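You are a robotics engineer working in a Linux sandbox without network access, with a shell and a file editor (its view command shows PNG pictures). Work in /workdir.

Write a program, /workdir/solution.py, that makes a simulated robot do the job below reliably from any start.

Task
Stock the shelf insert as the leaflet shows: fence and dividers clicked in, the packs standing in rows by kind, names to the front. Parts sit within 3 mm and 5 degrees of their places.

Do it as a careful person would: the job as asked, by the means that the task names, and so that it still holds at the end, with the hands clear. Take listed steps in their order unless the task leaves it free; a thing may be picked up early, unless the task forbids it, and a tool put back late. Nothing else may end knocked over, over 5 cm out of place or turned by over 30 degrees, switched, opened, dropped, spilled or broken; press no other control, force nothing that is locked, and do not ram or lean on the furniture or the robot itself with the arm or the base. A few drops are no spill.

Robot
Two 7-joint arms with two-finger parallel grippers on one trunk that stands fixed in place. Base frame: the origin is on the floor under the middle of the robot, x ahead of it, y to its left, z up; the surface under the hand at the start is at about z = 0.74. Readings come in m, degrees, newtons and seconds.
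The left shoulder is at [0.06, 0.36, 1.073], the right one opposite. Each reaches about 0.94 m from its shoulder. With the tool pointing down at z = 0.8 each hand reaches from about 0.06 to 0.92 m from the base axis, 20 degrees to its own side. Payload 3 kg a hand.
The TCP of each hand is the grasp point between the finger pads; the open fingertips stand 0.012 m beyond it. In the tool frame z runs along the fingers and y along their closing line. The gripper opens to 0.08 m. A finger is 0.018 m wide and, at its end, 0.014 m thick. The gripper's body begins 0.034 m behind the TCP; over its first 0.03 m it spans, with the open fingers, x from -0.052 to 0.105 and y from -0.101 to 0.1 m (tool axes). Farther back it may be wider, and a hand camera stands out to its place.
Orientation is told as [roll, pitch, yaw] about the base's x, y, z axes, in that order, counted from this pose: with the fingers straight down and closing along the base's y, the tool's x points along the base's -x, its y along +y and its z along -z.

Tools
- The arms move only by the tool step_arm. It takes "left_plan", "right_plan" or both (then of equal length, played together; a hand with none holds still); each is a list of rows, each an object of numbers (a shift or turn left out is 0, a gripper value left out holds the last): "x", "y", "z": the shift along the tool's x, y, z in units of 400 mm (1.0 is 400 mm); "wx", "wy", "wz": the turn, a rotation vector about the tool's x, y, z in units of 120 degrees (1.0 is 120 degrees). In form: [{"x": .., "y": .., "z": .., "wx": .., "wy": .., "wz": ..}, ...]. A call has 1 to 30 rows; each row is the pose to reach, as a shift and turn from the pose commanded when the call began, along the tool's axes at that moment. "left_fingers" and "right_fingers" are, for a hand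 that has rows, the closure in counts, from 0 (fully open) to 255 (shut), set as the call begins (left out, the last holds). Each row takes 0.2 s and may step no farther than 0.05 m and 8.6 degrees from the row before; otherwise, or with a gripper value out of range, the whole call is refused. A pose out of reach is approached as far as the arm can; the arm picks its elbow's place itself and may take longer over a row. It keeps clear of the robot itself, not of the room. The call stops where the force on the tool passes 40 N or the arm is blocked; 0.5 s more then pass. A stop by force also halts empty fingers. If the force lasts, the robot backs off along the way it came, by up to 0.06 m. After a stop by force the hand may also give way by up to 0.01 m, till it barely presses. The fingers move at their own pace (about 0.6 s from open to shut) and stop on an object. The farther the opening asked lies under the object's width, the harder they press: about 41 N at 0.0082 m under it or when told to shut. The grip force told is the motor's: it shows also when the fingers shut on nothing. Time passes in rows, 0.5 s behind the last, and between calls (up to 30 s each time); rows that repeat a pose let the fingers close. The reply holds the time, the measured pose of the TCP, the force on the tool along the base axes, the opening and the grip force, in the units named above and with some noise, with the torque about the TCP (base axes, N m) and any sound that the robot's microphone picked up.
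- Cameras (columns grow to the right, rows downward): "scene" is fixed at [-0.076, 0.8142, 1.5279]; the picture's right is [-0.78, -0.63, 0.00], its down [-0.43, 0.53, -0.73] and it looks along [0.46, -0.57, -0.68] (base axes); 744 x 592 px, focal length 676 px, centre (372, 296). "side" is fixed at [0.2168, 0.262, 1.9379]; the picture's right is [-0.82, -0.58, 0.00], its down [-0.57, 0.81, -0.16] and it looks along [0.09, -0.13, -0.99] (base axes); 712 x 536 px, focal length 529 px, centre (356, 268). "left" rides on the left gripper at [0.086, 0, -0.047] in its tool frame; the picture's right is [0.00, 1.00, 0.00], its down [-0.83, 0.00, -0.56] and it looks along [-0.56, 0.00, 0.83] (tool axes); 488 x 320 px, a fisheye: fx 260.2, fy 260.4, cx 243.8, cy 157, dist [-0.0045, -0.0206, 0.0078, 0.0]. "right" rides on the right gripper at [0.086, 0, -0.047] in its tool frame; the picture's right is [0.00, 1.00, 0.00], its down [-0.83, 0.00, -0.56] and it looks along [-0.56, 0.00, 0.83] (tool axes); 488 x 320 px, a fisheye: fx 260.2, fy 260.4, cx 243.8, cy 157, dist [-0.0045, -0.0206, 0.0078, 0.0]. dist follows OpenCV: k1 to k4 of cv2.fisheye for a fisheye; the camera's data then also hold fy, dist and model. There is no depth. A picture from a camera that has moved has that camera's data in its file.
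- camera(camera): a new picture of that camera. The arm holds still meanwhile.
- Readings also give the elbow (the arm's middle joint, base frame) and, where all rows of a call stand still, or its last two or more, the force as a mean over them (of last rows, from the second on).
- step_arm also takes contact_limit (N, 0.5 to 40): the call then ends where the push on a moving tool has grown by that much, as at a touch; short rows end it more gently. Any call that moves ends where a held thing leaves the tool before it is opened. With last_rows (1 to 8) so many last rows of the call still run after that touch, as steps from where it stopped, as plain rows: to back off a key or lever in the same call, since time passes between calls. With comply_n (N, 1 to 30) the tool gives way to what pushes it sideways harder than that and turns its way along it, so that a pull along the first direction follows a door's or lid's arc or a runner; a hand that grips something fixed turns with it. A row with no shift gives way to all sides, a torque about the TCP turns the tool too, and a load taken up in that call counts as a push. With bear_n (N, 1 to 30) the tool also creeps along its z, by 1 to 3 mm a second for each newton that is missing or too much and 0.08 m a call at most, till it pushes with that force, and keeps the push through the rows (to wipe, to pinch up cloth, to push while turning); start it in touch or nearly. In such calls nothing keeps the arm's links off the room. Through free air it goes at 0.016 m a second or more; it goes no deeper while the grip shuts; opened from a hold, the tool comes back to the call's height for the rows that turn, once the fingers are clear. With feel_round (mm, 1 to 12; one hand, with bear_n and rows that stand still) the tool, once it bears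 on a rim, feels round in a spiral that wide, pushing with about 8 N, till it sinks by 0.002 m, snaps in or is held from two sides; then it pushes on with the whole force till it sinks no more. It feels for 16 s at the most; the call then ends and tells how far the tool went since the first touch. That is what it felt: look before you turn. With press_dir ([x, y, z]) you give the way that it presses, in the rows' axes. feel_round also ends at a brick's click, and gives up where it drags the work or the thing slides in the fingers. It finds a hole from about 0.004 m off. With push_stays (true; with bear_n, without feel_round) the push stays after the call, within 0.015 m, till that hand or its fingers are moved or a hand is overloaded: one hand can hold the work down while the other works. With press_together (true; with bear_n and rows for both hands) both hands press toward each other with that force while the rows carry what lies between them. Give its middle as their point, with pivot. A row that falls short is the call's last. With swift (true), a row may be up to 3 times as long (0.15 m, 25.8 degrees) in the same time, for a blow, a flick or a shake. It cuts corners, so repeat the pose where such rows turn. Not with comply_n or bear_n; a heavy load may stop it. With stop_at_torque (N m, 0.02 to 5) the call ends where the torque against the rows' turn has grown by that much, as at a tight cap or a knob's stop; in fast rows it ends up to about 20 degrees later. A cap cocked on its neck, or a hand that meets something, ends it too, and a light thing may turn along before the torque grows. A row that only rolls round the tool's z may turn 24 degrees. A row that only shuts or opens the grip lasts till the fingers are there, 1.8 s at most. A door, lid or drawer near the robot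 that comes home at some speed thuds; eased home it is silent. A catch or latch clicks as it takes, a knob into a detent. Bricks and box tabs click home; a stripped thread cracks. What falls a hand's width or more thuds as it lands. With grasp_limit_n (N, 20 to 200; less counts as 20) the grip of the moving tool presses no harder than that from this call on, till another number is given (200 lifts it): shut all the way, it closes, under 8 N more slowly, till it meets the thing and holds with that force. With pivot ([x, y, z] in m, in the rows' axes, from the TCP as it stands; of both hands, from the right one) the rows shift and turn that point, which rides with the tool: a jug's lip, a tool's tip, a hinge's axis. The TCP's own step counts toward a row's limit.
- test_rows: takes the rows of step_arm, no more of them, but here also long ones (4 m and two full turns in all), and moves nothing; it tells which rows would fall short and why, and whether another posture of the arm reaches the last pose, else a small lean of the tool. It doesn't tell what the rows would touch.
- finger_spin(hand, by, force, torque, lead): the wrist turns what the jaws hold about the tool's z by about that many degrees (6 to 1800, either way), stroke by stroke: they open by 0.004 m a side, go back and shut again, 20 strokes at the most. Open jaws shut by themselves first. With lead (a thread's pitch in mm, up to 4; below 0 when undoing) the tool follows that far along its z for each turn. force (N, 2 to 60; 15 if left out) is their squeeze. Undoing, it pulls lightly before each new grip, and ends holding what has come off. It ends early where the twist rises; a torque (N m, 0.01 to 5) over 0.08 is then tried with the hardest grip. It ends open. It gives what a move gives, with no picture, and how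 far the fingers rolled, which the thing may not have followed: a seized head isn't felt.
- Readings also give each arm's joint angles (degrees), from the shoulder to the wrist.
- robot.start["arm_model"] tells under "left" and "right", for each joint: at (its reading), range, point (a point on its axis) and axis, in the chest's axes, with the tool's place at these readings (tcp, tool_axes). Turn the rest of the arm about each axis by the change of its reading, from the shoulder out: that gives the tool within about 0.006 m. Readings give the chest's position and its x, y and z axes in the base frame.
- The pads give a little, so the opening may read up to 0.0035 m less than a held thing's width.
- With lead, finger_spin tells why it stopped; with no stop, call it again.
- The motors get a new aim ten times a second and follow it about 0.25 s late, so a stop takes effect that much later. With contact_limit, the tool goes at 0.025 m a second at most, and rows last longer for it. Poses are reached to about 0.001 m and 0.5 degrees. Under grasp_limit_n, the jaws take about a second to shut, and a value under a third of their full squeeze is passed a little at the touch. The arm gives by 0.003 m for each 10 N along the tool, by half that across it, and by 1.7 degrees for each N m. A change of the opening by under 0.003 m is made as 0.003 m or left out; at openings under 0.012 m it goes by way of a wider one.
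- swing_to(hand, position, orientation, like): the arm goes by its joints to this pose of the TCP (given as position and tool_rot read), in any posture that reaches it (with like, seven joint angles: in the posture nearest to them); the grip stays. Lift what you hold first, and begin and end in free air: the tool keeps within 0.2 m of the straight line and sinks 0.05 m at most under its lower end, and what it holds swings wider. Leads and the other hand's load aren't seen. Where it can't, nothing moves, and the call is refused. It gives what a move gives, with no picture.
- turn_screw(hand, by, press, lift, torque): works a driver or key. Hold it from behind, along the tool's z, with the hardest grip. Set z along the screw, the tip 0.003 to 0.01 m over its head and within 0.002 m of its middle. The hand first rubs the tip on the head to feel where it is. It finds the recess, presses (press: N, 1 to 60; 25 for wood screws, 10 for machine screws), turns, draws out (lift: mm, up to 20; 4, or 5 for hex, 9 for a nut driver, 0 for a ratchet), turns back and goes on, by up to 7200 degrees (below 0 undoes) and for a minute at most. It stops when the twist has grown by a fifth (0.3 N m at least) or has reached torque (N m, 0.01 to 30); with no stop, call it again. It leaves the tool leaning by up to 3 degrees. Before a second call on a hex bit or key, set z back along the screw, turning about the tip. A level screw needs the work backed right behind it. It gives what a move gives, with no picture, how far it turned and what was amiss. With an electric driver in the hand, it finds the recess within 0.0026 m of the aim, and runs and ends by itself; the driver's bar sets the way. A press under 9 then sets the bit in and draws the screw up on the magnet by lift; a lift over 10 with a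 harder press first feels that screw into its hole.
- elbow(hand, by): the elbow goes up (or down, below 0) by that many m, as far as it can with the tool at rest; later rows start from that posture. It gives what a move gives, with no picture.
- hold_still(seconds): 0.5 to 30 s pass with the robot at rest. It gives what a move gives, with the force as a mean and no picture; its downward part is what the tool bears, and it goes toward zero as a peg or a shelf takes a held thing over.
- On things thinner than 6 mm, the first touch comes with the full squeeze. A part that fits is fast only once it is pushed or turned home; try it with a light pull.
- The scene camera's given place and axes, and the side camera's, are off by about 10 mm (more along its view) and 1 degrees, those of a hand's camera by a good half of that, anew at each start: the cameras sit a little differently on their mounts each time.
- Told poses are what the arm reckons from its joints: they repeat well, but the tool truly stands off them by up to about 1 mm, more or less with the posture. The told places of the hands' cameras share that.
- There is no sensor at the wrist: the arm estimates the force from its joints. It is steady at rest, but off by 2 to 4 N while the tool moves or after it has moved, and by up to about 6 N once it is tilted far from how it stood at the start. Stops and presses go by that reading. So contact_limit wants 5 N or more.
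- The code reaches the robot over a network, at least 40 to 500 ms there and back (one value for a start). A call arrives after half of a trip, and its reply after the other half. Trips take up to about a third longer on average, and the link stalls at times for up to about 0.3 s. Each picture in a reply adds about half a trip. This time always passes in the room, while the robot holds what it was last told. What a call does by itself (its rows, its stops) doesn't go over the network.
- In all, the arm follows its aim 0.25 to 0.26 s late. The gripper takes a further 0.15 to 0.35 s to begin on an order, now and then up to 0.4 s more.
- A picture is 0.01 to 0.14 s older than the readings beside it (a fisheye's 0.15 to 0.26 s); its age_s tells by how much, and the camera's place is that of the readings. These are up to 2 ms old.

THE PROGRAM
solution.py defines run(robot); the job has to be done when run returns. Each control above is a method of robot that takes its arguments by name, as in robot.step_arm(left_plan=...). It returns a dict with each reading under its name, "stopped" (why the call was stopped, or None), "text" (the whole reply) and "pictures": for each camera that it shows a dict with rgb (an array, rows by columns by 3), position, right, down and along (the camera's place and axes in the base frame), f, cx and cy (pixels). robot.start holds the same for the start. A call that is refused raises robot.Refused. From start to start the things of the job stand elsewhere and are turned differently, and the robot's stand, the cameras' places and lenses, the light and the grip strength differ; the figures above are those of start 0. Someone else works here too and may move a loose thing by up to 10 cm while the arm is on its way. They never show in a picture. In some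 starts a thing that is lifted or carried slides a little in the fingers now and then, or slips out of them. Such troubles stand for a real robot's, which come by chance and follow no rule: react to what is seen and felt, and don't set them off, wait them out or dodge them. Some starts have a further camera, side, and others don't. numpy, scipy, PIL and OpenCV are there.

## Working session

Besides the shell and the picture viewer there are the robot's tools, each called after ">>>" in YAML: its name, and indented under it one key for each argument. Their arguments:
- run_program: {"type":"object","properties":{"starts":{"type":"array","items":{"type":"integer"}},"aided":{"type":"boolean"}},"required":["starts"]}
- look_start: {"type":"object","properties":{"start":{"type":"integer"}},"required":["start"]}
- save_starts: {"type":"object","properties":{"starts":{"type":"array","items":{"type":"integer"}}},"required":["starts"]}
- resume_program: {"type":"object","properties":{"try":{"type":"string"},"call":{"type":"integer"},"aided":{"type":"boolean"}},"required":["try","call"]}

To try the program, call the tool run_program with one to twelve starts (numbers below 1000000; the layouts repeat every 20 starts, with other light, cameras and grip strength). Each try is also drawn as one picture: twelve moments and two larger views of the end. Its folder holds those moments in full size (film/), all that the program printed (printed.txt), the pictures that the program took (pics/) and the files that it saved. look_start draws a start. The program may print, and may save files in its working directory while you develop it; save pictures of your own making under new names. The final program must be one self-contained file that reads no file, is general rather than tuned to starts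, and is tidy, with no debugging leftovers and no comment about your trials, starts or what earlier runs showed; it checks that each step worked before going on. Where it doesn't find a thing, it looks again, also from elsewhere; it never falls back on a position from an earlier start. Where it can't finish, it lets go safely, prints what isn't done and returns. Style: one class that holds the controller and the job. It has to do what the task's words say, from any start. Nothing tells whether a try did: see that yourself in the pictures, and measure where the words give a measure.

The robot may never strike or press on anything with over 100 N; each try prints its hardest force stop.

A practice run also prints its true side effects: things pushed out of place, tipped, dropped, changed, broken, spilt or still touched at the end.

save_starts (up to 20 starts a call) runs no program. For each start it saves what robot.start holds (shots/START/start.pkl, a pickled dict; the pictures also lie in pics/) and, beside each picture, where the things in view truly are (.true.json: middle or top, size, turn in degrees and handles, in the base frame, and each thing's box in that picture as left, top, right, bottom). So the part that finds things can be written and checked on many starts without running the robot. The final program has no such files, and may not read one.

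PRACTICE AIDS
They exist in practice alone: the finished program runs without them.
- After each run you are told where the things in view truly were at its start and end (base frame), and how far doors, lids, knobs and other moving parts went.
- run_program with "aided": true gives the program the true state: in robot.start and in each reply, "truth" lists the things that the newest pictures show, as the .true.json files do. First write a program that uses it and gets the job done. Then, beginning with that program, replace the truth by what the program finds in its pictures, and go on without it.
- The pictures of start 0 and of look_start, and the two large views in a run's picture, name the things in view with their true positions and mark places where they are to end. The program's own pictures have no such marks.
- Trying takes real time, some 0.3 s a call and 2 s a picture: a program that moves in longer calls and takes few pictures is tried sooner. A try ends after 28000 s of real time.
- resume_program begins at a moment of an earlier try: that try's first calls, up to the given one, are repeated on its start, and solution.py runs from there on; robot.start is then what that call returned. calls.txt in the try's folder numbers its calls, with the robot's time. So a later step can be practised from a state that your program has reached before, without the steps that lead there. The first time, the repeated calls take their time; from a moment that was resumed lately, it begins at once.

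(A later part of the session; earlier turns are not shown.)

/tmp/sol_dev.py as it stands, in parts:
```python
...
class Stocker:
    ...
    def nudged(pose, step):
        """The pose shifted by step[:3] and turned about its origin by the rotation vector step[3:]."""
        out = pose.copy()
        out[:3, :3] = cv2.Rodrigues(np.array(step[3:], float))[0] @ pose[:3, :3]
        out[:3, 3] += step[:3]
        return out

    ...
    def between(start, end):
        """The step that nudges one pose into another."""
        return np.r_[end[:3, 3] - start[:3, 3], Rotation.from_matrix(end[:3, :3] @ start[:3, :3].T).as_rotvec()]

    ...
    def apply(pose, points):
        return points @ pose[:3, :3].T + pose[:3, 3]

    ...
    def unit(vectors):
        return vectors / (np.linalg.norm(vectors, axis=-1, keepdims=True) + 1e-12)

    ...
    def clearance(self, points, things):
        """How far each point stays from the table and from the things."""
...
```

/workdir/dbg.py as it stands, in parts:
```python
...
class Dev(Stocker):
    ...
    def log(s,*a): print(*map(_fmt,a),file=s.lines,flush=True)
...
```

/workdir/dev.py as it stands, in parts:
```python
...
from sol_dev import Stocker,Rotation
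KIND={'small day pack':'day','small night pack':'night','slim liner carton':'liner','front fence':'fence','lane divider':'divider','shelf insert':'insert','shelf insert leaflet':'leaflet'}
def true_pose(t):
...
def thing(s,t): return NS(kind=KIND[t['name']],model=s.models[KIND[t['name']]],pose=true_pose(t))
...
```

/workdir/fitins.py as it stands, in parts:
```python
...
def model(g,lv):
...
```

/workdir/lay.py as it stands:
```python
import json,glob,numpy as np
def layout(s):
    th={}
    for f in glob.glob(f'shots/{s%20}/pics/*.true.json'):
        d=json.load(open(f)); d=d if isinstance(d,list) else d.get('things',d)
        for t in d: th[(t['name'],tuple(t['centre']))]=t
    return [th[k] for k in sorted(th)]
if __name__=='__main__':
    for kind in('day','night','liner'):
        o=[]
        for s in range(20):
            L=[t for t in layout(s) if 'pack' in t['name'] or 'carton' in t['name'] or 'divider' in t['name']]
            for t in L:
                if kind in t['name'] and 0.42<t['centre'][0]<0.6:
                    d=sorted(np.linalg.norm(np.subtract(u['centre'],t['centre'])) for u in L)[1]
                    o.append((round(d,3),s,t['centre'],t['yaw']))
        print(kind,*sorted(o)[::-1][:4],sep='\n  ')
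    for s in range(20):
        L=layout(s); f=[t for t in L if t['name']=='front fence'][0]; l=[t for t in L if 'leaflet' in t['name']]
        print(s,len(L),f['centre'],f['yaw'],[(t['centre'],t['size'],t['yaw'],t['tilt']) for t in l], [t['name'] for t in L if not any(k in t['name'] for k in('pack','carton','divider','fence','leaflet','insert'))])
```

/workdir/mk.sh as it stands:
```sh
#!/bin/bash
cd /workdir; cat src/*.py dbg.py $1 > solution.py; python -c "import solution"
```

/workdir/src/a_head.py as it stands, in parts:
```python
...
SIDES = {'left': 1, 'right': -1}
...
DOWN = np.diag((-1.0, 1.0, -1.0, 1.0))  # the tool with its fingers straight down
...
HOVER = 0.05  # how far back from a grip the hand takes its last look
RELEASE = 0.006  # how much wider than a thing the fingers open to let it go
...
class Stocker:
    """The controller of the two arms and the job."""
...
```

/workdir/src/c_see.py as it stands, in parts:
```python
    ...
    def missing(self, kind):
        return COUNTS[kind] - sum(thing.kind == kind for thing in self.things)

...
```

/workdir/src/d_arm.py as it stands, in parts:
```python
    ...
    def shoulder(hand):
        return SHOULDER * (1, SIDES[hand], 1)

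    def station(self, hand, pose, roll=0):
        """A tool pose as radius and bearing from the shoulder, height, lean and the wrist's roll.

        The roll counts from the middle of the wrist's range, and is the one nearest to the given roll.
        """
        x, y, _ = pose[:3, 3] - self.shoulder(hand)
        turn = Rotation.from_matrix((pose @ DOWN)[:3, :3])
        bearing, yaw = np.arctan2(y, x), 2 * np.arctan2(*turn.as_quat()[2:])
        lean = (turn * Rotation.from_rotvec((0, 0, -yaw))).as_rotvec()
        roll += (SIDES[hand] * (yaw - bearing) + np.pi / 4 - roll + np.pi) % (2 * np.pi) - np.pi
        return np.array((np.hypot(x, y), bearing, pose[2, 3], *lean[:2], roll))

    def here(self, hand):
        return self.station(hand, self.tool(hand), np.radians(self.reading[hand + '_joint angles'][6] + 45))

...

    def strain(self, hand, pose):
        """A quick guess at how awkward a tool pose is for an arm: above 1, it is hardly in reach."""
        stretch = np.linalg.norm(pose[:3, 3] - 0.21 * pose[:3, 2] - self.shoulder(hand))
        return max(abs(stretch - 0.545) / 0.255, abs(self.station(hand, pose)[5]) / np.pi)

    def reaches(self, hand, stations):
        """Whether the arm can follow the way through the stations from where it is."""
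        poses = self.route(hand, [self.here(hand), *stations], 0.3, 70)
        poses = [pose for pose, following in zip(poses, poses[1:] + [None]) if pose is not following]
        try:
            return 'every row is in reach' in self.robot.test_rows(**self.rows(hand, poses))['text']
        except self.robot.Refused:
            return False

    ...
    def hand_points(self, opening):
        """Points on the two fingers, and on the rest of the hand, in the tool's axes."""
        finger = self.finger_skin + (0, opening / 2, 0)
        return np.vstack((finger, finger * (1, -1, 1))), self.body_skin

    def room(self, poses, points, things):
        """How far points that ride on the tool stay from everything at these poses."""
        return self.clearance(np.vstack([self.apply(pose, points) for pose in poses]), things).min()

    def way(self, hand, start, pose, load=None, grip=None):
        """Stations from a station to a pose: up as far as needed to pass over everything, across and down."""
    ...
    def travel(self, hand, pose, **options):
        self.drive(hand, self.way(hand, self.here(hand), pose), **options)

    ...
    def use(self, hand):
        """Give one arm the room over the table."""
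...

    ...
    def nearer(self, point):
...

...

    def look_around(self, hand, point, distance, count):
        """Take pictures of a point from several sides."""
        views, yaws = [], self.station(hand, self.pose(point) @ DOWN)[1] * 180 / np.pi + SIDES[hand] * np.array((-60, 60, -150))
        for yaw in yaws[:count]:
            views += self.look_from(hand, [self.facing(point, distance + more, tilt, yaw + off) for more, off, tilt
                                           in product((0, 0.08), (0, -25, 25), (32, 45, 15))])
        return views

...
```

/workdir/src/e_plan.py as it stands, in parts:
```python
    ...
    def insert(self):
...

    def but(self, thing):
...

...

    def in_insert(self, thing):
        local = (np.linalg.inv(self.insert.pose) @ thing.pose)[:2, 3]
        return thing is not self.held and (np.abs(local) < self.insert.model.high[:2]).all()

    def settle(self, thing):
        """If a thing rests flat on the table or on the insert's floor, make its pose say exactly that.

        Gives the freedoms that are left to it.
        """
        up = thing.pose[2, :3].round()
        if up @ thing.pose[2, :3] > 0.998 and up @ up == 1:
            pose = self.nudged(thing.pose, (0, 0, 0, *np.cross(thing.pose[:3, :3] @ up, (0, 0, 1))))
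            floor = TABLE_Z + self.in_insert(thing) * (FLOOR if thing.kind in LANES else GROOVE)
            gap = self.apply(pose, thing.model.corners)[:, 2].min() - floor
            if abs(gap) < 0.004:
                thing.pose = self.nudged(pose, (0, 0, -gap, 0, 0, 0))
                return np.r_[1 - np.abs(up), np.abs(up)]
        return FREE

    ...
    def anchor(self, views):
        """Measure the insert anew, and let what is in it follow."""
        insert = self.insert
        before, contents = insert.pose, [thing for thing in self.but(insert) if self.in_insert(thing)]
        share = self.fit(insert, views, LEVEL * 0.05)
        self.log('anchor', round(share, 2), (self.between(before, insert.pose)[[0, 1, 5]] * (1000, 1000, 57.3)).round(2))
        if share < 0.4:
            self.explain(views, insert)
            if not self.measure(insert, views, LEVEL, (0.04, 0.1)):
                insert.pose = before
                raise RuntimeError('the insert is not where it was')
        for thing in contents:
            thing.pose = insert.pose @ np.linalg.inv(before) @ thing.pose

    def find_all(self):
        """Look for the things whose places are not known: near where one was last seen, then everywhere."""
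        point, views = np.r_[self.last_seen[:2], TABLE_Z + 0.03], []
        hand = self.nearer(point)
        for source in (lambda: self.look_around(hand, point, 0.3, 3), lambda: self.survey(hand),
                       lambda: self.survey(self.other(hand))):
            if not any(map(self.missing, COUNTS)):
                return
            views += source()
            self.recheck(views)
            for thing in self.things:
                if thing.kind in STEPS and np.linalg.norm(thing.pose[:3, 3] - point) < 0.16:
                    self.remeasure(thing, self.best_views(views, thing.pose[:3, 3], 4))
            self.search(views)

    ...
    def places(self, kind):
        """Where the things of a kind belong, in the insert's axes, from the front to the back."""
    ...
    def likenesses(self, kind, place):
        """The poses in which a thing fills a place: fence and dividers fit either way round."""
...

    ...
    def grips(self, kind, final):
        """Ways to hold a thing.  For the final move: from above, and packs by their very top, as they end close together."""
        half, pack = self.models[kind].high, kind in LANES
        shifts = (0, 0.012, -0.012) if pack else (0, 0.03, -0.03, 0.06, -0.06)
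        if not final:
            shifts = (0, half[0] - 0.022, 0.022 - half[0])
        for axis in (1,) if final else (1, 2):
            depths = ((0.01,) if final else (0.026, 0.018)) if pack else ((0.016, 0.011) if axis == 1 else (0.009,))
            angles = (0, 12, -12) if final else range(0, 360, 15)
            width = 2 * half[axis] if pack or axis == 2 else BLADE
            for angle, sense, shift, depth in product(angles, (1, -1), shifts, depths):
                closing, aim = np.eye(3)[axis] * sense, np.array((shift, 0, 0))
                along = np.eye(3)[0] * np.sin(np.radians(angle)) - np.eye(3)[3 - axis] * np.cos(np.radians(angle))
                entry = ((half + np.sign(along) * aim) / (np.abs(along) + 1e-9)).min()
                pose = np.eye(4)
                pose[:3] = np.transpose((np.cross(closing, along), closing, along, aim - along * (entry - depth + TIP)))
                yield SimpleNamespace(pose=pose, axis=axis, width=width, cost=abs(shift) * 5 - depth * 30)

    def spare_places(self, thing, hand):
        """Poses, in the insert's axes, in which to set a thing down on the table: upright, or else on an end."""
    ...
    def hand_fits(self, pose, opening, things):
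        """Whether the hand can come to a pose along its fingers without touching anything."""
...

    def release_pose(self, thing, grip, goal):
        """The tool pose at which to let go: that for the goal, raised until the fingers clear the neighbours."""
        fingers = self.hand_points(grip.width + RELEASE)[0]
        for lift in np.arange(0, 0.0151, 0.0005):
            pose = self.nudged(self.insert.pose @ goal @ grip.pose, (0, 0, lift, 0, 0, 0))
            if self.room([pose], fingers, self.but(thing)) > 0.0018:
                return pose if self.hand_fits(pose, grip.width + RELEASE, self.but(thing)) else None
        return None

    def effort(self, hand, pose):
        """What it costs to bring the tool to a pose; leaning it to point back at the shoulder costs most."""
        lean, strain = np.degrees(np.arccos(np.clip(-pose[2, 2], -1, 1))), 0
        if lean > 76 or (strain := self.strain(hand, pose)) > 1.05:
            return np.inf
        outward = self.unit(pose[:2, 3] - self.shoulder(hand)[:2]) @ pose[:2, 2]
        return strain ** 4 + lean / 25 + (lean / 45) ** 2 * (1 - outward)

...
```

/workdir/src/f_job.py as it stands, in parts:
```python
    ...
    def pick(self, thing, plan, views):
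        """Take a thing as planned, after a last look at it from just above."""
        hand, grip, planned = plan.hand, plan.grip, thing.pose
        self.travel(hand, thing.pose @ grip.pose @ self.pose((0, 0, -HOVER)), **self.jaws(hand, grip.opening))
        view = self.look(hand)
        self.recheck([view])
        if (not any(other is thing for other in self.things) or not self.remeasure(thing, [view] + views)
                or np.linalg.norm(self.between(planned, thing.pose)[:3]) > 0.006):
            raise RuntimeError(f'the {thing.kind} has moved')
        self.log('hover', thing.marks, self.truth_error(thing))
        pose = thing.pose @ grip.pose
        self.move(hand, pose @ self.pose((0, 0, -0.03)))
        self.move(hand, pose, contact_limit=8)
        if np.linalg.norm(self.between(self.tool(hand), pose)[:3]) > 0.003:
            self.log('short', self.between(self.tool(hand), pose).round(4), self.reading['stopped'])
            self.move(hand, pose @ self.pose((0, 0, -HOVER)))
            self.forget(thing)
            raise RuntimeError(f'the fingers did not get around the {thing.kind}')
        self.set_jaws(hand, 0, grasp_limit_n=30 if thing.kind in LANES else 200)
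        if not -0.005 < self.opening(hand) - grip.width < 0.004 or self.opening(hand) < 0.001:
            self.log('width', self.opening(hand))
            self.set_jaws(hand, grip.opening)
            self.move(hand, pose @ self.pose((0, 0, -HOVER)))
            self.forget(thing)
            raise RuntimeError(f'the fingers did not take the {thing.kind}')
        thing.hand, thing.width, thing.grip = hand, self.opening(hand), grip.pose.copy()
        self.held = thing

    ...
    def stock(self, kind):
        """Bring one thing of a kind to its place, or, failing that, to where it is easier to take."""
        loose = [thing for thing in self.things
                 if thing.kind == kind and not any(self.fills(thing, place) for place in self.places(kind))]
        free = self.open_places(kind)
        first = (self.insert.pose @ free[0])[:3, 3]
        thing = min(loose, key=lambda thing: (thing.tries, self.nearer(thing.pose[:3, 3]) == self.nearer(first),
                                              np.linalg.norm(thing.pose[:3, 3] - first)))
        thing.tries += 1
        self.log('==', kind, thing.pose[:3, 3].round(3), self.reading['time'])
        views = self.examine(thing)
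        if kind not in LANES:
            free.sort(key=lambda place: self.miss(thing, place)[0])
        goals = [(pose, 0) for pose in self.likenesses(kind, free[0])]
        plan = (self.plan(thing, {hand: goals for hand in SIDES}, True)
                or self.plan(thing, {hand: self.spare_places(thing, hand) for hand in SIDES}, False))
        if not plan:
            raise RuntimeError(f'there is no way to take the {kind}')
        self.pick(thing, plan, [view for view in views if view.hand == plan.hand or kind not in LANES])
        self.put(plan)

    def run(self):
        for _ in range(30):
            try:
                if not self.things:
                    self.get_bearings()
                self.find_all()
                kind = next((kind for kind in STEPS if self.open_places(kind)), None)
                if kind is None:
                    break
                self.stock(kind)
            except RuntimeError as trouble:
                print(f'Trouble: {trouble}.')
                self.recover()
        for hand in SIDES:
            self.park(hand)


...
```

```bash
cd /workdir; cat runs/011_start7/log.txt | cut -c1-200 | head -120
```

```text
 guess insert True False [0.438 0.046 0.74] (0.79 0.8 0.28 1.31 -0) 0.68
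 guess insert True False [0.826 0.126 0.74] (0.73 0.76 0.41 0.86 -0) 0.68
calibrated (0.8735 0.8453) err[0.7 -0.6 0 -0.1]
== fence [0.647 0.052 0.758] 95.7
examine fence (0.84 0.86 0.85 0.29 -0) inf err[1.7 0.7 0 -0.3]
examine fence (0.85 0.87 0.95 0.55 -0) inf err[1.6 0.5 0 -0.4]
no plan True 0 0
no plan False 0 0
TROUBLE RuntimeError: there is no way to take the fence 126.9 pic 32
== fence [0.648 0.053 0.758] 126.9
examine fence (0.84 0.87 0.96 0.29 -0) inf err[2 1.2 0 -0.3]
examine fence (0.85 0.87 0.95 0.55 -0) inf err[2.1 0.7 0 -0.2]
no plan True 0 0
no plan False 0 0
TROUBLE RuntimeError: there is no way to take the fence 134.3 pic 34
== fence [0.648 0.053 0.758] 134.3
examine fence (0.84 0.86 0.93 0.29 -0) inf err[1.5 1.2 0 -0.4]
examine fence (0.84 0.86 0.98 0.55 -0) inf err[1.5 1.2 0 -0.4]
no plan True 0 0
no plan False 0 0
TROUBLE RuntimeError: there is no way to take the fence 141.7 pic 36
== fence [0.647 0.053 0.758] 141.7
examine fence (0.83 0.86 0.82 0.29 -0) inf err[1.4 1.1 0 -0.3]
examine fence (0.84 0.86 0.88 0.55 -0) inf err[1.5 0.9 0 -0.3]
no plan True 0 0
no plan False 0 0
TROUBLE RuntimeError: there is no way to take the fence 149.1 pic 38
== fence [0.648 0.053 0.758] 149.1
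examine fence (0.85 0.87 0.96 0.29 -0) inf err[1.4 1 0 -0.3]
examine fence (0.85 0.87 0.97 0.55 -0) inf err[1.4 1 0 -0.4]
no plan True 0 0
no plan False 0 0
TROUBLE RuntimeError: there is no way to take the fence 156.4 pic 40
== fence [0.647 0.053 0.758] 156.4
examine fence (0.83 0.85 0.77 0.29 -0) inf err[1.3 1 0 -0.3]
examine fence (0.84 0.86 0.89 0.55 -0) inf err[1.3 1.1 0 -0.4]
no plan True 0 0
no plan False 0 0
TROUBLE RuntimeError: there is no way to take the fence 163.7 pic 42
== fence [0.647 0.053 0.758] 163.7
examine fence (0.87 0.89 0.98 0.29 -0) inf err[1.6 -0.1 0 -0.2]
examine fence (0.86 0.88 0.98 0.55 -0) inf err[1.6 0.7 0 -0.4]
no plan True 0 0
no plan False 0 0
TROUBLE RuntimeError: there is no way to take the fence 171.1 pic 44
== fence [0.648 0.053 0.758] 171.1
examine fence (0.83 0.86 0.74 0.29 -0) inf err[1.6 1.3 0 -0.3]
examine fence (0.84 0.86 0.89 0.55 -0) inf err[1.6 1.3 0 -0.3]
no plan True 0 0
no plan False 0 0
TROUBLE RuntimeError: there is no way to take the fence 178.7 pic 46
== fence [0.648 0.053 0.758] 178.7
examine fence (0.86 0.88 0.93 0.29 -0) inf err[1.4 0.9 0 -0.3]
examine fence (0.85 0.87 0.96 0.55 -0) inf err[1.4 1 0 -0.4]
no plan True 0 0
no plan False 0 0
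TROUBLE RuntimeError: there is no way to take the fence 186.4 pic 48
== fence [0.647 0.053 0.758] 186.4
examine fence (0.85 0.88 0.93 0.29 -0) inf err[0.8 0.6 0 -0.5]
examine fence (0.85 0.87 0.93 0.55 -0) inf err[1 0.8 0 -0.5]
no plan True 0 0
no plan False 0 0
TROUBLE RuntimeError: there is no way to take the fence 193.9 pic 50
== fence [0.647 0.053 0.758] 193.9
examine fence (0.84 0.86 0.96 0.29 -0) inf err[1.9 1 0 -0.3]
examine fence (0.84 0.86 0.95 0.55 -0) inf err[1.7 1.1 0 -0.4]
no plan True 0 0
no plan False 0 0
TROUBLE RuntimeError: there is no way to take the fence 201.1 pic 52
== fence [0.648 0.053 0.758] 201.1
examine fence (0.87 0.89 0.96 0.29 -0) inf err[1.2 1.3 0 -0.4]
examine fence (0.86 0.88 0.98 0.55 -0) inf err[1 1.8 0 -0.3]
no plan True 0 0
no plan False 0 0
TROUBLE RuntimeError: there is no way to take the fence 208.1 pic 54
== fence [0.647 0.054 0.758] 208.1
examine fence (0.85 0.87 0.92 0.29 -0) inf err[1.1 1.2 0 -0.4]
examine fence (0.84 0.86 0.96 0.55 -0) inf err[1.3 1.4 0 -0.5]
no plan True 0 0
no plan False 0 0
TROUBLE RuntimeError: there is no way to take the fence 214.7 pic 56
== fence [0.647 0.053 0.758] 214.7
examine fence (0.84 0.86 0.91 0.29 -0) inf err[1.4 0.9 0 -0.3]
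examine fence (0.84 0.86 0.95 0.55 -0) inf err[1.4 1.1 0 -0.4]
no plan True 0 0
no plan False 0 0
TROUBLE RuntimeError: there is no way to take the fence 221.1 pic 58
== fence [0.647 0.053 0.758] 221.1
examine fence (0.85 0.87 0.98 0.29 -0) inf err[0.9 0.7 -0 -0.6]
examine fence (0.85 0.87 0.98 0.55 -0) inf err[1.1 0.5 -0 -0.5]
no plan True 0 0
no plan False 0 0
TROUBLE RuntimeError: there is no way to take the fence 228.4 pic 60
== fence [0.647 0.053 0.758] 228.4
examine fence (0.84 0.86 0.98 0.29 -0) inf err[1.2 1.3 -0 -0.4]
examine fence (0.84 0.86 0.99 0.55 -0) inf err[1.2 1 -0 -0.4]
no plan True 0 0
no plan False 0 0
TROUBLE RuntimeError: there is no way to take the fence 235.9 pic 62
== fence [0.647 0.053 0.758] 235.9
examine fence (0.85 0.87 0.91 0.29 -0) inf err[1.5 1.3 -0 -0.4]
examine fence (0.84 0.87 0.96 0.55 -0) inf err[1.6 1.3 -0 -0.4]
no plan True 0 0
no plan False 0 0
TROUBLE RuntimeError: there is no way to take the fence 242.4 pic 64
== fence [0.648 0.053 0.758] 242.4
examine fence (0.84 0.86 0.93 0.29 -0) inf err[1.6 1.5 -0 -0.3]
examine fence (0.84 0.86 0.96 0.55 -0) inf err[1.6 1.2 -0 -0.3]
no plan True 0 0
no plan False 0 0
TROUBLE RuntimeError: there is no way to take the fence 248.4 pic 66
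== fence [0.648 0.053 0.758] 248.4
examine fence (0.84 0.87 0.93 0.29 -0) inf err[1.3 0.9 -0 -0.4]
examine fence (0.85 0.87 0.96 0.55 -0) inf err[1.1 1.4 -0 -0.5]
no plan True 0 0
no plan False 0 0
TROUBLE RuntimeError: there is no way to take the fence 255 pic 68
== fence [0.647 0.053 0.758] 255
examine fence (0.84 0.86 0.96 0.29 -0) inf err[1.4 1.6 -0 -0.3]
examine fence (0.85 0.87 0.98 0.55 -0) inf err[1.5 1.5 -0 -0.4]
```

```bash
cd /workdir; python - <<'E'
from lay import *
import pickle
for s in range(20):
    L=layout(s); f=[t for t in L if t['name']=='front fence'][0]; l=[t for t in L if 'leaflet' in t['name']]; i=[t for t in L if t['name']=='shelf insert'][0]
    print(s,len(L),i['centre'][:2],f['centre'][:2],f['yaw'],round(f['centre'][0]-i['centre'][0],3),[(t['centre'],t['size'],t['yaw'],round(t['centre'][0]-f['centre'][0],3)) for t in l])
for r in (11,6,7,0,1,28,30,36,38):
    D=pickle.load(open(f'runs/009_start{r}/shots.pkl','rb')); print(r,[(t['centre'],t['size'],t['yaw']) for t in D['truth'] if 'leaflet' in t['name']])
E
```

```text
0 16 [0.435, 0.05] [0.591, 0.064] -90.0 0.156 []
1 16 [0.534, 0.0] [0.707, -0.002] -82.0 0.173 []
2 16 [0.434, 0.0] [0.6, -0.019] -89.0 0.166 []
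3 16 [0.435, 0.05] [0.606, 0.003] -87.0 0.171 []
4 16 [0.534, -0.05] [0.709, -0.006] -89.0 0.175 []Traceback (most recent call last):
  File "<stdin>", line 4, in <module>
IndexError: list index out of range
```

```bash
cd /workdir; python - <<'E'
from lay import *
import pickle
for s in range(5,20):
    L=layout(s); f=[t for t in L if t['name']=='front fence']; l=[t for t in L if 'leaflet' in t['name']]; i=[t for t in L if t['name']=='shelf insert'][0]
    print(s,len(L),i['centre'][:2],[(x['centre'][:2],x['yaw'],round(x['centre'][0]-i['centre'][0],3)) for x in f],[(t['centre'],t['size'],t['yaw']) for t in l])
for r in (11,6,7,0,1,28,30,36,38):
    D=pickle.load(open(f'runs/009_start{r}/shots.pkl','rb')); print(r,[(t['centre'],t['size'],t['yaw']) for t in D['truth'] if 'leaflet' in t['name'] or 'fence' in t['name']])
E
```

```text
Traceback (most recent call last):
  File "<stdin>", line 4, in <module>
IndexError: list index out of range
```

```bash
cd /workdir; cat > lay2.py <<'E'
from lay import *
import pickle,glob
LAY={}
for s in range(20):
    L=layout(s)
    for f in glob.glob('runs/009_start*/shots.pkl'):
        if int(f.split('start')[1].split('/')[0])%20==s: L+=[t for t in pickle.load(open(f,'rb'))['truth'] if not any(t['name']==u['name'] and np.linalg.norm(np.subtract(t['centre'],u['centre']))<.08 for u in L)]
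    LAY[s]=L
    g=lambda n:[(t['centre'][:2],t['yaw']) for t in L if t['name']==n]
    print(s,len(L),g('shelf insert'),g('front fence'),g('shelf insert leaflet'))
pickle.dump(LAY,open('lay.pkl','wb'))
E
python lay2.py
```

```text
0 17 [([0.435, 0.05], -90.0)] [([0.591, 0.064], -90.0)] [([0.769, -0.038], -103.0)]
1 17 [([0.534, 0.0], -90.0)] [([0.707, -0.002], -82.0)] [([0.914, -0.064], -88.0)]
2 16 [([0.434, 0.0], -90.0)] [([0.6, -0.019], -89.0)] []
3 16 [([0.435, 0.05], -90.0)] [([0.606, 0.003], -87.0)] []
4 16 [([0.534, -0.05], -90.0)] [([0.709, -0.006], -89.0)] []
5 16 [] [([0.623, 0.056], -94.0)] [([0.81, 0.128], -92.0)]
6 16 [([0.485, 0.1], -90.0)] [([0.658, 0.03], -86.0)] []
7 17 [([0.434, 0.05], -90.0)] [([0.646, 0.052], -85.0)] [([0.793, 0.091], -88.0)]
8 17 [([0.434, 0.0], -90.0)] [([0.616, -0.086], -93.0)] [([0.779, 0.1], -82.0)]
9 16 [([0.534, -0.05], -90.0)] [([0.713, 0.029], -84.0)] []
10 17 [([0.435, 0.05], -90.0)] [([0.616, 0.092], -82.0)] [([0.818, -0.004], -105.0)]
11 17 [([0.484, 0.0], -90.0)] [([0.659, -0.001], -93.0)] [([0.86, 0.034], -88.0)]
12 16 [] [([0.594, -0.034], -86.0)] [([0.791, -0.002], -108.0)]
13 16 [([0.484, -0.05], -90.0)] [([0.661, -0.091], -86.0)] []
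14 16 [] [([0.595, -0.08], -89.0)] [([0.751, -0.068], -87.0)]
15 16 [] [([0.641, 0.041], -92.0)] [([0.858, 0.068], -102.0)]
16 17 [([0.584, -0.1], -90.0)] [([0.775, -0.085], -102.0)] [([0.978, -0.089], -101.0)]
17 16 [] [([0.689, -0.063], -95.0)] [([0.85, -0.108], -96.0)]
18 16 [([0.585, 0.1], -90.0)] [([0.754, 0.142], -86.0)] []
19 16 [([0.534, 0.0], -90.0)] [([0.712, -0.011], -85.0)] []
```

```bash
cd /workdir; python - <<'E'
p='src/d_arm.py'; s=open(p).read()
a=s.index("    def station("); b=s.index("    def here(")
s=s[:a]+'''    def bearings(self, hand, poses, roll=0):
        """For tool poses: the bearing from the shoulder, the yaw, and the wrist's roll from the middle of its range.

        Of the rolls that come to the same, it is the one nearest to the given roll.
        """
        offset = poses[..., :2, 3] - self.shoulder(hand)[:2]
        bearing = np.arctan2(offset[..., 1], offset[..., 0])
        yaw = np.arctan2(-poses[..., 1, 0] - poses[..., 0, 1], poses[..., 1, 1] - poses[..., 0, 0])
        return bearing, yaw, roll + (SIDES[hand] * (yaw - bearing) + np.pi / 4 - roll + np.pi) % (2 * np.pi) - np.pi

    def station(self, hand, pose, roll=0):
        """A tool pose as radius and bearing from the shoulder, height, lean about x and y, and the wrist's roll."""
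        bearing, yaw, roll = self.bearings(hand, pose, roll)
        lean = self.between(self.pose(turn=(0, 0, np.degrees(yaw))) @ DOWN, pose)[3:5]
        return np.array((np.linalg.norm((pose[:3, 3] - self.shoulder(hand))[:2]), bearing, pose[2, 3], *lean, roll))

'''+s[b:]
a=s.index("    def strain("); b=s.index("    def reaches(")
s=s[:a]+'''    def strain(self, hand, poses):
        """A quick guess at how awkward tool poses are for an arm: above 1, they are hardly in reach."""
        stretch = np.linalg.norm(poses[..., :3, 3] - 0.21 * poses[..., :3, 2] - self.shoulder(hand), axis=-1)
        return np.maximum(np.abs(stretch - 0.545) / 0.255, np.abs(self.bearings(hand, poses)[2]) / np.pi)

'''+s[b:]
s=s.replace("""        views, yaws = [], self.station(hand, self.pose(point) @ DOWN)[1] * 180 / np.pi + SIDES[hand] * np.array((-60, 60, -150))
        for yaw in yaws[:count]:
""","""        views, bearing = [], np.degrees(self.bearings(hand, self.pose(point))[0])
        for yaw in bearing + SIDES[hand] * np.array((60, -45, -150)):
""").replace("def look_around(self, hand, point, distance, count):","def look_around(self, hand, point, distance):")
open(p,'w').write(s)
p='src/e_plan.py'; s=open(p).read()
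s=s.replace("point, 0.3, 3)","point, 0.3)")
s=s.replace("""                yield SimpleNamespace(pose=pose, axis=axis, width=width, cost=abs(shift) * 5 - depth * 30)
""","""                for skew in (0,) if pack and final or axis == 2 else (0, 9, -9, 18, -18):
                    yield SimpleNamespace(pose=pose, taken=pose @ self.pose(turn=(skew, 0, 0)), axis=axis, width=width,
                                          cost=abs(shift) * 8 - depth * 30 + abs(skew) / 15)
""")
s=s.replace('''        """Ways to hold a thing.  For the final move: from above, and packs by their very top, as they end close together."""
''','''        """Ways to hold a thing, as tool poses in its axes.  It may be taken askew, as the fingers set it straight.

        For the final move it is held from above, and a pack by its very top, as the packs end close together.
        """
''')
a=s.index("    def effort(")
s=s[:a]+'''    def effort(self, hand, poses):
        """What it costs to bring the tool to poses; leaning it to point back at the shoulder costs most."""
        lean, strain = np.degrees(np.arccos(np.clip(-poses[..., 2, 2], -1, 1))), self.strain(hand, poses)
        outward = (self.unit(poses[..., :2, 3] - self.shoulder(hand)[:2]) * poses[..., :2, 2]).sum(-1)
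        return np.where((lean < 76) & (strain < 1.05), strain ** 4 + lean / 25 + (lean / 45) ** 2 * (1 - outward), np.inf)

    def pick_opening(self, thing, grip):
        """How far to open the fingers to come around a thing, or None if the hand has no room for this grip."""
        pose = thing.pose @ grip.pose
        if (self.room([thing.pose @ grip.taken], self.body_skin, [thing]) > 0.003
                and self.room([pose], self.hand_points(grip.width + 0.002)[0], [thing]) > 0):
            for opening in np.minimum(grip.width + np.array((0.018, 0.009)), 0.08):
                if self.hand_fits(thing.pose @ grip.taken, opening, self.but(thing)):
                    return opening
        return None

    def plan(self, thing, goals, final):
        """The easiest way to take a thing to one of the goals, which are given for each hand with their costs."""
        grips, options = list(self.grips(thing.kind, final)), []
        for hand, choices in goals.items():
            poses, costs = (np.array(column) for column in zip(*choices))
            for grip in grips:
                cost = grip.cost + self.effort(hand, thing.pose @ grip.taken)
                if cost < np.inf:
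                    totals = cost + costs + self.effort(hand, self.insert.pose @ poses @ grip.pose)
                    options += [(totals[index], hand, grip, poses[index]) for index in np.argsort(totals)[:12]
                                if totals[index] < np.inf]
        tests = 0
        for cost, hand, grip, goal in sorted(options, key=lambda option: option[0]):
            if not hasattr(grip, 'opening'):
                grip.opening = self.pick_opening(thing, grip)
            if grip.opening is None or (place := self.release_pose(thing, grip, goal)) is None:
                continue
            self.use(hand)
            pick = thing.pose @ grip.taken
            stations = self.way(hand, self.here(hand), pick @ self.pose((0, 0, -HOVER)))
            stations.append(self.station(hand, pick, stations[-1][5]))
            if self.reaches(hand, stations + self.way(hand, stations[-1], place, thing, grip.pose)):
                self.log('plan', hand, round(cost, 2), tests, grip.axis, grip.pose[:3, 3].round(3), pick[:3, 2].round(2), place[:3, 3].round(3), place[:3, 2].round(2))
                return SimpleNamespace(hand=hand, grip=grip, goal=goal, final=final)
            tests += 1
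            if tests > (12 if final else 60):
                break
        self.log('no plan', final, len(options), tests)
        return None
'''
s=s.replace("""        fingers = self.hand_points(grip.width + RELEASE)[0]
        for lift in np.arange(0, 0.0151, 0.0005):
            pose = self.nudged(self.insert.pose @ goal @ grip.pose, (0, 0, lift, 0, 0, 0))
            if self.room([pose], fingers, self.but(thing)) > 0.0018:
                return pose if self.hand_fits(pose, grip.width + RELEASE, self.but(thing)) else None
        return None
""","""        others, goal = self.but(thing), self.insert.pose @ goal
        if self.clearance(self.apply(goal, thing.model.points[:300]), [o for o in others if o is not self.insert]).min() < -0.001:
            return None
        fingers = self.hand_points(grip.width + RELEASE)[0]
        for lift in np.arange(0, 0.0151, 0.0005) if self.in_insert(goal) else (0,):
            pose = self.nudged(goal @ grip.pose, (0, 0, lift, 0, 0, 0))
            if self.room([pose], fingers, others) > 0.0018:
                return pose if self.hand_fits(pose, grip.width + RELEASE, others) else None
        return None
""")
s=s.replace("""    def in_insert(self, thing):
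        local = (np.linalg.inv(self.insert.pose) @ thing.pose)[:2, 3]
        return thing is not self.held and (np.abs(local) < self.insert.model.high[:2]).all()
""","""    def in_insert(self, pose):
        return (np.abs((np.linalg.inv(self.insert.pose) @ pose)[:2, 3]) < self.insert.model.high[:2]).all()
""").replace("self.in_insert(thing) *","self.in_insert(pose) *").replace("for thing in self.but(insert) if self.in_insert(thing)]","for thing in self.but(insert)\n                                         if thing is not self.held and self.in_insert(thing.pose)]")
open(p,'w').write(s)
p='src/f_job.py'; s=open(p).read()
s=s.replace("self.travel(hand, thing.pose @ grip.pose @","self.travel(hand, thing.pose @ grip.taken @").replace("        pose = thing.pose @ grip.pose\n","        pose = thing.pose @ grip.taken\n")
s=s.replace("""        thing.tries += 1
""","""        thing.tries += 1
        if thing.tries > 4:
            raise SystemExit
""").replace("for _ in range(30):","for _ in range(24):")
open(p,'w').write(s)
E
./mk.sh; cat > tp.py <<'E'
from dev import *
import traceback
LAY=pickle.load(open('lay.pkl','rb'))
class R:
    Refused=ValueError
    start={h+k:v for h,sg in M.SIDES.items() for k,v in(('_position',[.38,.5*sg,1.2]),('_tool_rot',[0,0,0]),('_joint angles',[0,0,0,0,0,0,-20]),('_width',.08))}
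    def test_rows(s,**k): return dict(text='every row is in reach')
def world(n):
    s=Stocker(R()); s.use=lambda h:None; s.log=lambda *a:L.append(a); s.table=np.array([[.25,-.7],[1,.7]])
    s.things=[thing(s,t) for t in LAY[n]]
    if s.missing('insert'): return None
    return s
if __name__=='__main__':
  for n in range(20):
    L=[]; s=world(n); t0=time.time()
    if not s: continue
    out=[]
    for kind in M.STEPS:
        for pl in s.places(kind):
            loose=[t for t in s.things if t.kind==kind and not getattr(t,'done',0)]
            if not loose: continue
            first=(s.insert.pose@pl)[:3,3]
            t=min(loose,key=lambda t:(s.nearer(t.pose[:3,3])==s.nearer(first) and kind in M.LANES,np.linalg.norm(t.pose[:3,3]-first)))
            for k in range(4):
                g=[(p,0) for p in s.likenesses(kind,pl)]
                p=s.plan(t,{h:g for h in M.SIDES},True) or s.plan(t,{h:s.spare_places(t,h) for h in M.SIDES},False)
                if not p: out.append(f'{kind} NOPLAN'); break
                if not p.final or L[-1][2]>.9: out.append(f'{kind} {t.pose[:2,3].round(2)} {p.hand} final={p.final} c={L[-1][2]} ax{p.grip.axis} {L[-1][6]}>{L[-1][8]}')
                t.pose=s.insert.pose@p.goal
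                if p.final: break
            t.done=1; t.pose=s.insert.pose@pl
    print(n,round(time.time()-t0,1),*out,sep='\n   ')
E
python tp.py
```

```text
0
   1.2
   divider NOPLAN
1
   1.0
2
   1.0
3
   1.0
4
   0.9
6
   0.9
7
   1.3
   fence [0.65 0.05] left final=True c=1.0 ax1 [ 0.16  0.01 -0.99]>[ 0.  0. -1.]
8
   0.9
9
   0.9
10
   1.0
   night [0.32 0.42] left final=True c=0.93 ax1 [ 0.  0. -1.]>[ 0.  0. -1.]
   liner [ 0.29 -0.47] right final=True c=1.84 ax1 [ 0.01  0.21 -0.98]>[ 0.   -0.21 -0.98]
11
   2.5
   liner [ 0.79 -0.25] right final=False c=1.41 ax1 [ 0.3   0.05 -0.95]>[ 0.13  0.22 -0.97]
13
   1.4
16
   1.4
18
   1.4
19
   1.3
```

>>> run_program:
  starts: [7]
  aided: true

```text
start 7: the program ran to its end; ended at 634 s after 401 calls; force stops 0; side effects: small night is still touched; picture: runs/012_start7/film.png
truly, at the start (base frame, m): small day pack middle [0.411, 0.326, 0.779], turned 7.0 degrees; slim liner carton middle [0.603, 0.298, 0.774], turned -60.0 degrees; small night pack middle [0.323, 0.444, 0.779], turned 170.0 degrees; small day pack middle [0.572, 0.409, 0.779], turned -160.0 degrees; slim liner carton middle [0.376, 0.609, 0.774], turned -133.0 degrees; small day pack middle [0.556, 0.534, 0.779], turned 34.0 degrees; small night pack middle [0.346, -0.213, 0.779], turned 8.0 degrees; small day pack middle [0.507, -0.217, 0.779], turned 177.0 degrees; slim liner carton middle [0.504, -0.461, 0.774], turned -80.0 degrees; small day pack middle [0.467, -0.307, 0.779], turned 25.0 degrees; small night pack middle [0.36, -0.399, 0.779], turned 165.0 degrees; slim liner carton middle [0.634, -0.194, 0.774], turned -3.0 degrees; front fence middle [0.646, 0.052, 0.758], turned -85.0 degrees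; lane divider middle [0.439, 0.273, 0.766], turned -91.0 degrees; lane divider middle [0.406, -0.155, 0.766], turned -90.0 degrees; shelf insert middle [0.434, 0.05, 0.761], turned -90.0 degrees
truly, at the end (base frame, m): small day pack middle [0.45, 0.17, 0.793], turned -90.0 degrees; slim liner carton middle [0.603, 0.298, 0.774], turned -60.0 degrees; small night pack middle [0.517, 0.05, 0.809], turned -90.0 degrees; small day pack middle [0.491, 0.163, 0.793], turned -89.0 degrees; slim liner carton middle [0.376, 0.609, 0.774], turned -133.0 degrees; small day pack middle [0.532, 0.166, 0.793], turned -89.0 degrees; small night pack middle [0.383, 0.051, 0.793], turned -90.0 degrees; small day pack middle [0.368, 0.164, 0.793], turned -90.0 degrees; slim liner carton middle [0.504, -0.461, 0.774], turned -80.0 degrees; small day pack middle [0.411, 0.16, 0.793], turned -90.0 degrees; small night pack middle [0.45, 0.057, 0.793], turned -92.0 degrees; slim liner carton middle [0.634, -0.194, 0.774], turned -3.0 degrees; front fence middle [0.343, 0.05, 0.766], turned -90.0 degrees; lane divider middle [0.453, 0.107, 0.774], turned -90.0 degrees; lane divider middle [0.453, -0.007, 0.774], turned -90.0 degrees; shelf insert middle [0.434, 0.05, 0.761], turned -90.0 degrees
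Trouble: the fence slipped out of the fingers.
Trouble: there is no way to take the night.
Trouble: the insert is not where it was.
 File "solution.py", line 1279, in run
    try: (experiment(s) if 'experiment' in globals() else s.run())
                                                          ~~~~~^^
  File "solution.py", line 1217, in run
    self.recover()
    ~~~~~~~~~~~~^^
  File "solution.py", line 1276, in recover
    s.log('TROUBLE',traceback.format_exc().strip().split('\n')[-1],s.reading['time'],'pic',s.n); super().recover()
                                                                                                 ~~~~~~~~~~~~~~~^^
  File "solution.py", line 1150, in recover
    raise SystemExit
SystemExit
```

```bash
cd /workdir; cat runs/012_start7/log.txt | cut -c1-170 | head -90
```

```text
 guess insert True False [0.438 0.046 0.74] (0.79 0.8 0.29 1.31 -0) 0.68
 guess insert True False [0.826 0.126 0.74] (0.73 0.76 0.42 0.85 -0) 0.68
calibrated (0.8623 0.8486) err[0.7 -0.6 0 -0.1]
== fence [0.647 0.052 0.758] 96
examine fence (0.86 0.87 1 0.29 -0) inf err[2 0.8 0 -0.4]
examine fence (0.85 0.87 1 0.55 -0) inf err[1.8 0.7 0 -0.3]
plan left 1 0 1 [0.03 0 0.019] [0.16 0.01 -0.99] [0.343 0.079 0.785] [0 0 -1]
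hover (0.88 0.89 0.97 0.75 -0) err[0.6 0.5 0 -0.3]
anchor 1 [0.45 0.08 0.07]
TROUBLE RuntimeError: the fence slipped out of the fingers 136.3 pic 34
 guess fence True False [0.34 0.05 0.758] (0.79 0.81 0.42 0.57 -0) 0.27
 guess fence True False [0.34 0.05 0.758] (0.79 0.81 0.43 0.57 -0) 0.26
 guess fence True False [0.349 0.045 0.758] (0.75 0.78 0.55 0.54 -0) 0.25
 guess fence True False [0.34 0.05 0.758] (0.79 0.81 0.43 0.57 -0) 0.25
== fence [0.344 0.05 0.766] 148.3
examine fence (0.63 0.75 0.93 0.29 -0) inf err[1.9 1.2 -1 -0.2]
examine fence (0.64 0.73 0.94 0.55 -0) inf err[1.4 0 -1 -0.3]
plan right -0.48 0 1 [0 0 0.014] [0 0 -1] [0.344 0.049 0.78] [0 0 -1]
hover (0.67 0.74 0.81 0.69 -0) err[1.1 0.1 -1 -0.4]
anchor 0.99 [-0.81 0.04 -0.11]
anchor 0.98 [0.11 -0.03 -0.06]
touch 0 0 0.0002 (2.4 -0.9 -1.2) err[0.7 0.5 -1.8 -0.2]
press (0.7 -1.3 0.2) True -0.0014
anchor 0.97 [0.13 0.03 0.02]
PUT fence (0.67 0.74 0.81 0.69 -0) [0 0] err[-0.5 0.2 0 -0.1] TRUE[0.5 0 0 -90 0]
== divider [0.406 -0.156 0.766] 190.7
examine divider (0.7 0.8 0.73 0.23 0) inf err[4.4 4.3 -0.2 2.4]
examine divider (0.8 0.87 0.86 0.53 0) inf err[0.3 1.1 0 0]
plan right -0.19 2 1 [0 0 0.027] [-0 -0 -1] [0.453 -0.008 0.801] [0 0 -1]
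hover (0.82 0.88 0.76 0.66 0) err[0.2 -0.5 0 0.1]
anchor 1 [-0.41 -0.15 -0.04]
anchor 1 [0.04 0.47 -0.04]
touch 0 0 0.0012 (-0.4 -0.6 0.8) err[0.5 -0.2 0.2 -0.3]
press (-0.9 0.1 1.1) True 0.0001
anchor 0.99 [-0.36 0.35 -0.02]
PUT divider (0.82 0.88 0.76 0.66 0) [0 0] err[-0.2 -0.1 0 -0.2] TRUE[0 -0 0 -90 0]
== divider [0.44 0.274 0.766] 230.3
examine divider (0.81 0.87 0.85 0.17 0) inf err[-0.4 -1.5 -4.8 0.8]
examine divider (0.85 0.9 0.76 0.44 0) inf err[0.1 -1.7 0 -0]
plan left -0.18 0 1 [0 0 0.027] [0 0 -1] [0.453 0.107 0.801] [0 0 -1]
hover (0.83 0.87 0.83 0.61 0) err[-0 -0.2 0 -0.3]
anchor 0.94 [0.05 0.36 0.06]
anchor 0.89 [0.3 0.37 -0.09]
touch 0 0 0.0022 (0.2 -0.9 1) err[0.2 -0.6 1.2 -0.2]
press (-2.8 0.5 2.7) True 0.0009
anchor 0.86 [0.35 0.17 -0.04]
PUT divider (0.83 0.87 0.83 0.61 0) [0 0] err[0.3 -0.1 0 -0.3] TRUE[0 -0 0 -90 0]
== day [0.508 -0.218 0.78] 268.1
examine day (0.86 0.95 0.74 0.33 1.08) 0.1329 err[0.4 -0.9 0.5 -0.6]
plan right -0.28 0 1 [0 0 0.041] [0 0 -1] [0.368 0.165 0.835] [0 0 -1]
hover (0.89 0.94 0.65 0.62 1.07) err[0.6 -1.4 0.5 -0.2]
anchor 0.87 [-0.5 -0.62 0.04]
held True (0.53 0.89 0.59 0.33 0.74) [0 0.4 -0.2 -0.1 0 0.1] err[0.2 -0.4 0.4 0.3]
anchor 1 [-0.01 -0.44 -0.07]
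held True (0.35 0.8 0.5 0.32 0.72) [0.7 0.6 0.5 -0.1 -0.4 0.1] err[0.3 0.2 -0.2 0.1]
anchor 0.97 [0.1 -0.72 0.04]
PUT day (0.51 0.87 0.7 0.28 1.12) [0.0009 0.7725] err[0.6 -0 0.5 -1.1] TRUE[0.9 0 -0.5 -90 0]
== day [0.467 -0.308 0.78] 299.9
examine day (0.78 0.82 0.75 0.44 0.67) 0.08483 err[-0.3 -0.7 0.5 -1.5]
plan right 0.21 0 1 [0 0 0.041] [0 0 -1] [0.409 0.163 0.847] [0 0 -1]
hover (0.83 0.86 0.69 0.72 0.87) err[-0.3 -1.3 0.5 -1]
anchor 0.95 [-0.35 -0.37 0.03]
held True (0.46 0.88 0.54 0.32 0.79) [3.7 0.3 3.4 -0.1 -1.9 -0] err[0.4 6.5 -3 -0.2]
anchor 0.93 [-0.04 -0.35 0.16]
held True (0.23 0.87 0.67 0.32 0.77) [6.1 0.6 4.5 -0.1 -2.7 -0.1] err[0.1 10.4 -4.9 -0.2]tilt1
anchor 0.93 [0.01 0.07 -0.06]
PUT day (0.46 0.88 0.79 0.26 1.18) [0.004 0.354] err[0.5 1.4 0.5 -0.5] TRUE[2.8 -4 -0.5 -90 0]
== day [0.412 0.326 0.78] 330.5
examine day (0.85 0.94 0.72 0.36 1.02) 0.1285 err[-0.1 -0.8 0.5 0.8]
plan left 0.04 0 1 [0 0 0.041] [0 0 -1] [0.449 0.163 0.847] [0 0 -1]
hover (0.85 0.92 0.61 0.71 1.06) err[0 -0.8 0.5 -0.8]
anchor 0.97 [-0.09 1.03 -0.42]
held True (0.5 0.88 0.47 0.41 0.93) [-1.8 0.4 -0 -0.1 0.7 0] err[0.1 -1.3 -0.9 -0.1]
anchor 0.97 [0.69 0.11 0.6]
held True (0.43 0.89 0.43 0.41 0.93) [-1.8 0.7 0.9 -0.1 1.1 0.1] err[-0 -2.1 -0.6 -0.8]tilt1
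anchor 0.96 [0.06 -0.21 0.04]
PUT day (0.57 0.92 0.63 0.33 1.26) [0.007 1.186] err[-1 1 0.5 1.2] TRUE[0.7 6 -0.5 -90 0]
== day [0.572 0.41 0.78] 365.4
examine day (0.86 0.88 0.67 0.46 0.91) 0.1478 err[0 -0.1 0.5 -0.6]
plan left -0.09 0 1 [0 0 0.041] [0 0 -1] [0.491 0.164 0.847] [0 0 -1]
hover (0.87 0.89 0.57 0.81 1.02) err[-0.4 1.3 0.5 -0.5]
anchor 0.95 [0.23 0.55 -0.04]
held True (0.52 0.87 0.45 0.42 0.9) [0.2 0.3 0.3 -0 -0.1 -0] err[-0.7 0.2 -0.2 -1.2]
anchor 0.99 [-0.17 -0.56 0.07]
held False (0.55 0.86 0 0.34 0.71) [0.2 0.3 0.3 -0 -0.1 -0] err[0.3 1.5 -0.1 -1.1]
anchor 0.98 [0.23 -0.28 -0.07]
PUT day (0.55 0.92 0.62 0.33 1.25) [0.0011 1.809] err[-1.2 0.1 0.5 0.8] TRUE[0.6 -1 -0.5 -89 0]
== day [0.557 0.534 0.78] 393
examine day (0.91 0.94 0.79 0.36 1.06) 0.1322 err[0.3 -0.8 0.5 -0]
plan left -0.29 0 1 [0 0 0.041] [0 0 -1] [0.532 0.163 0.847] [0 0 -1]
```

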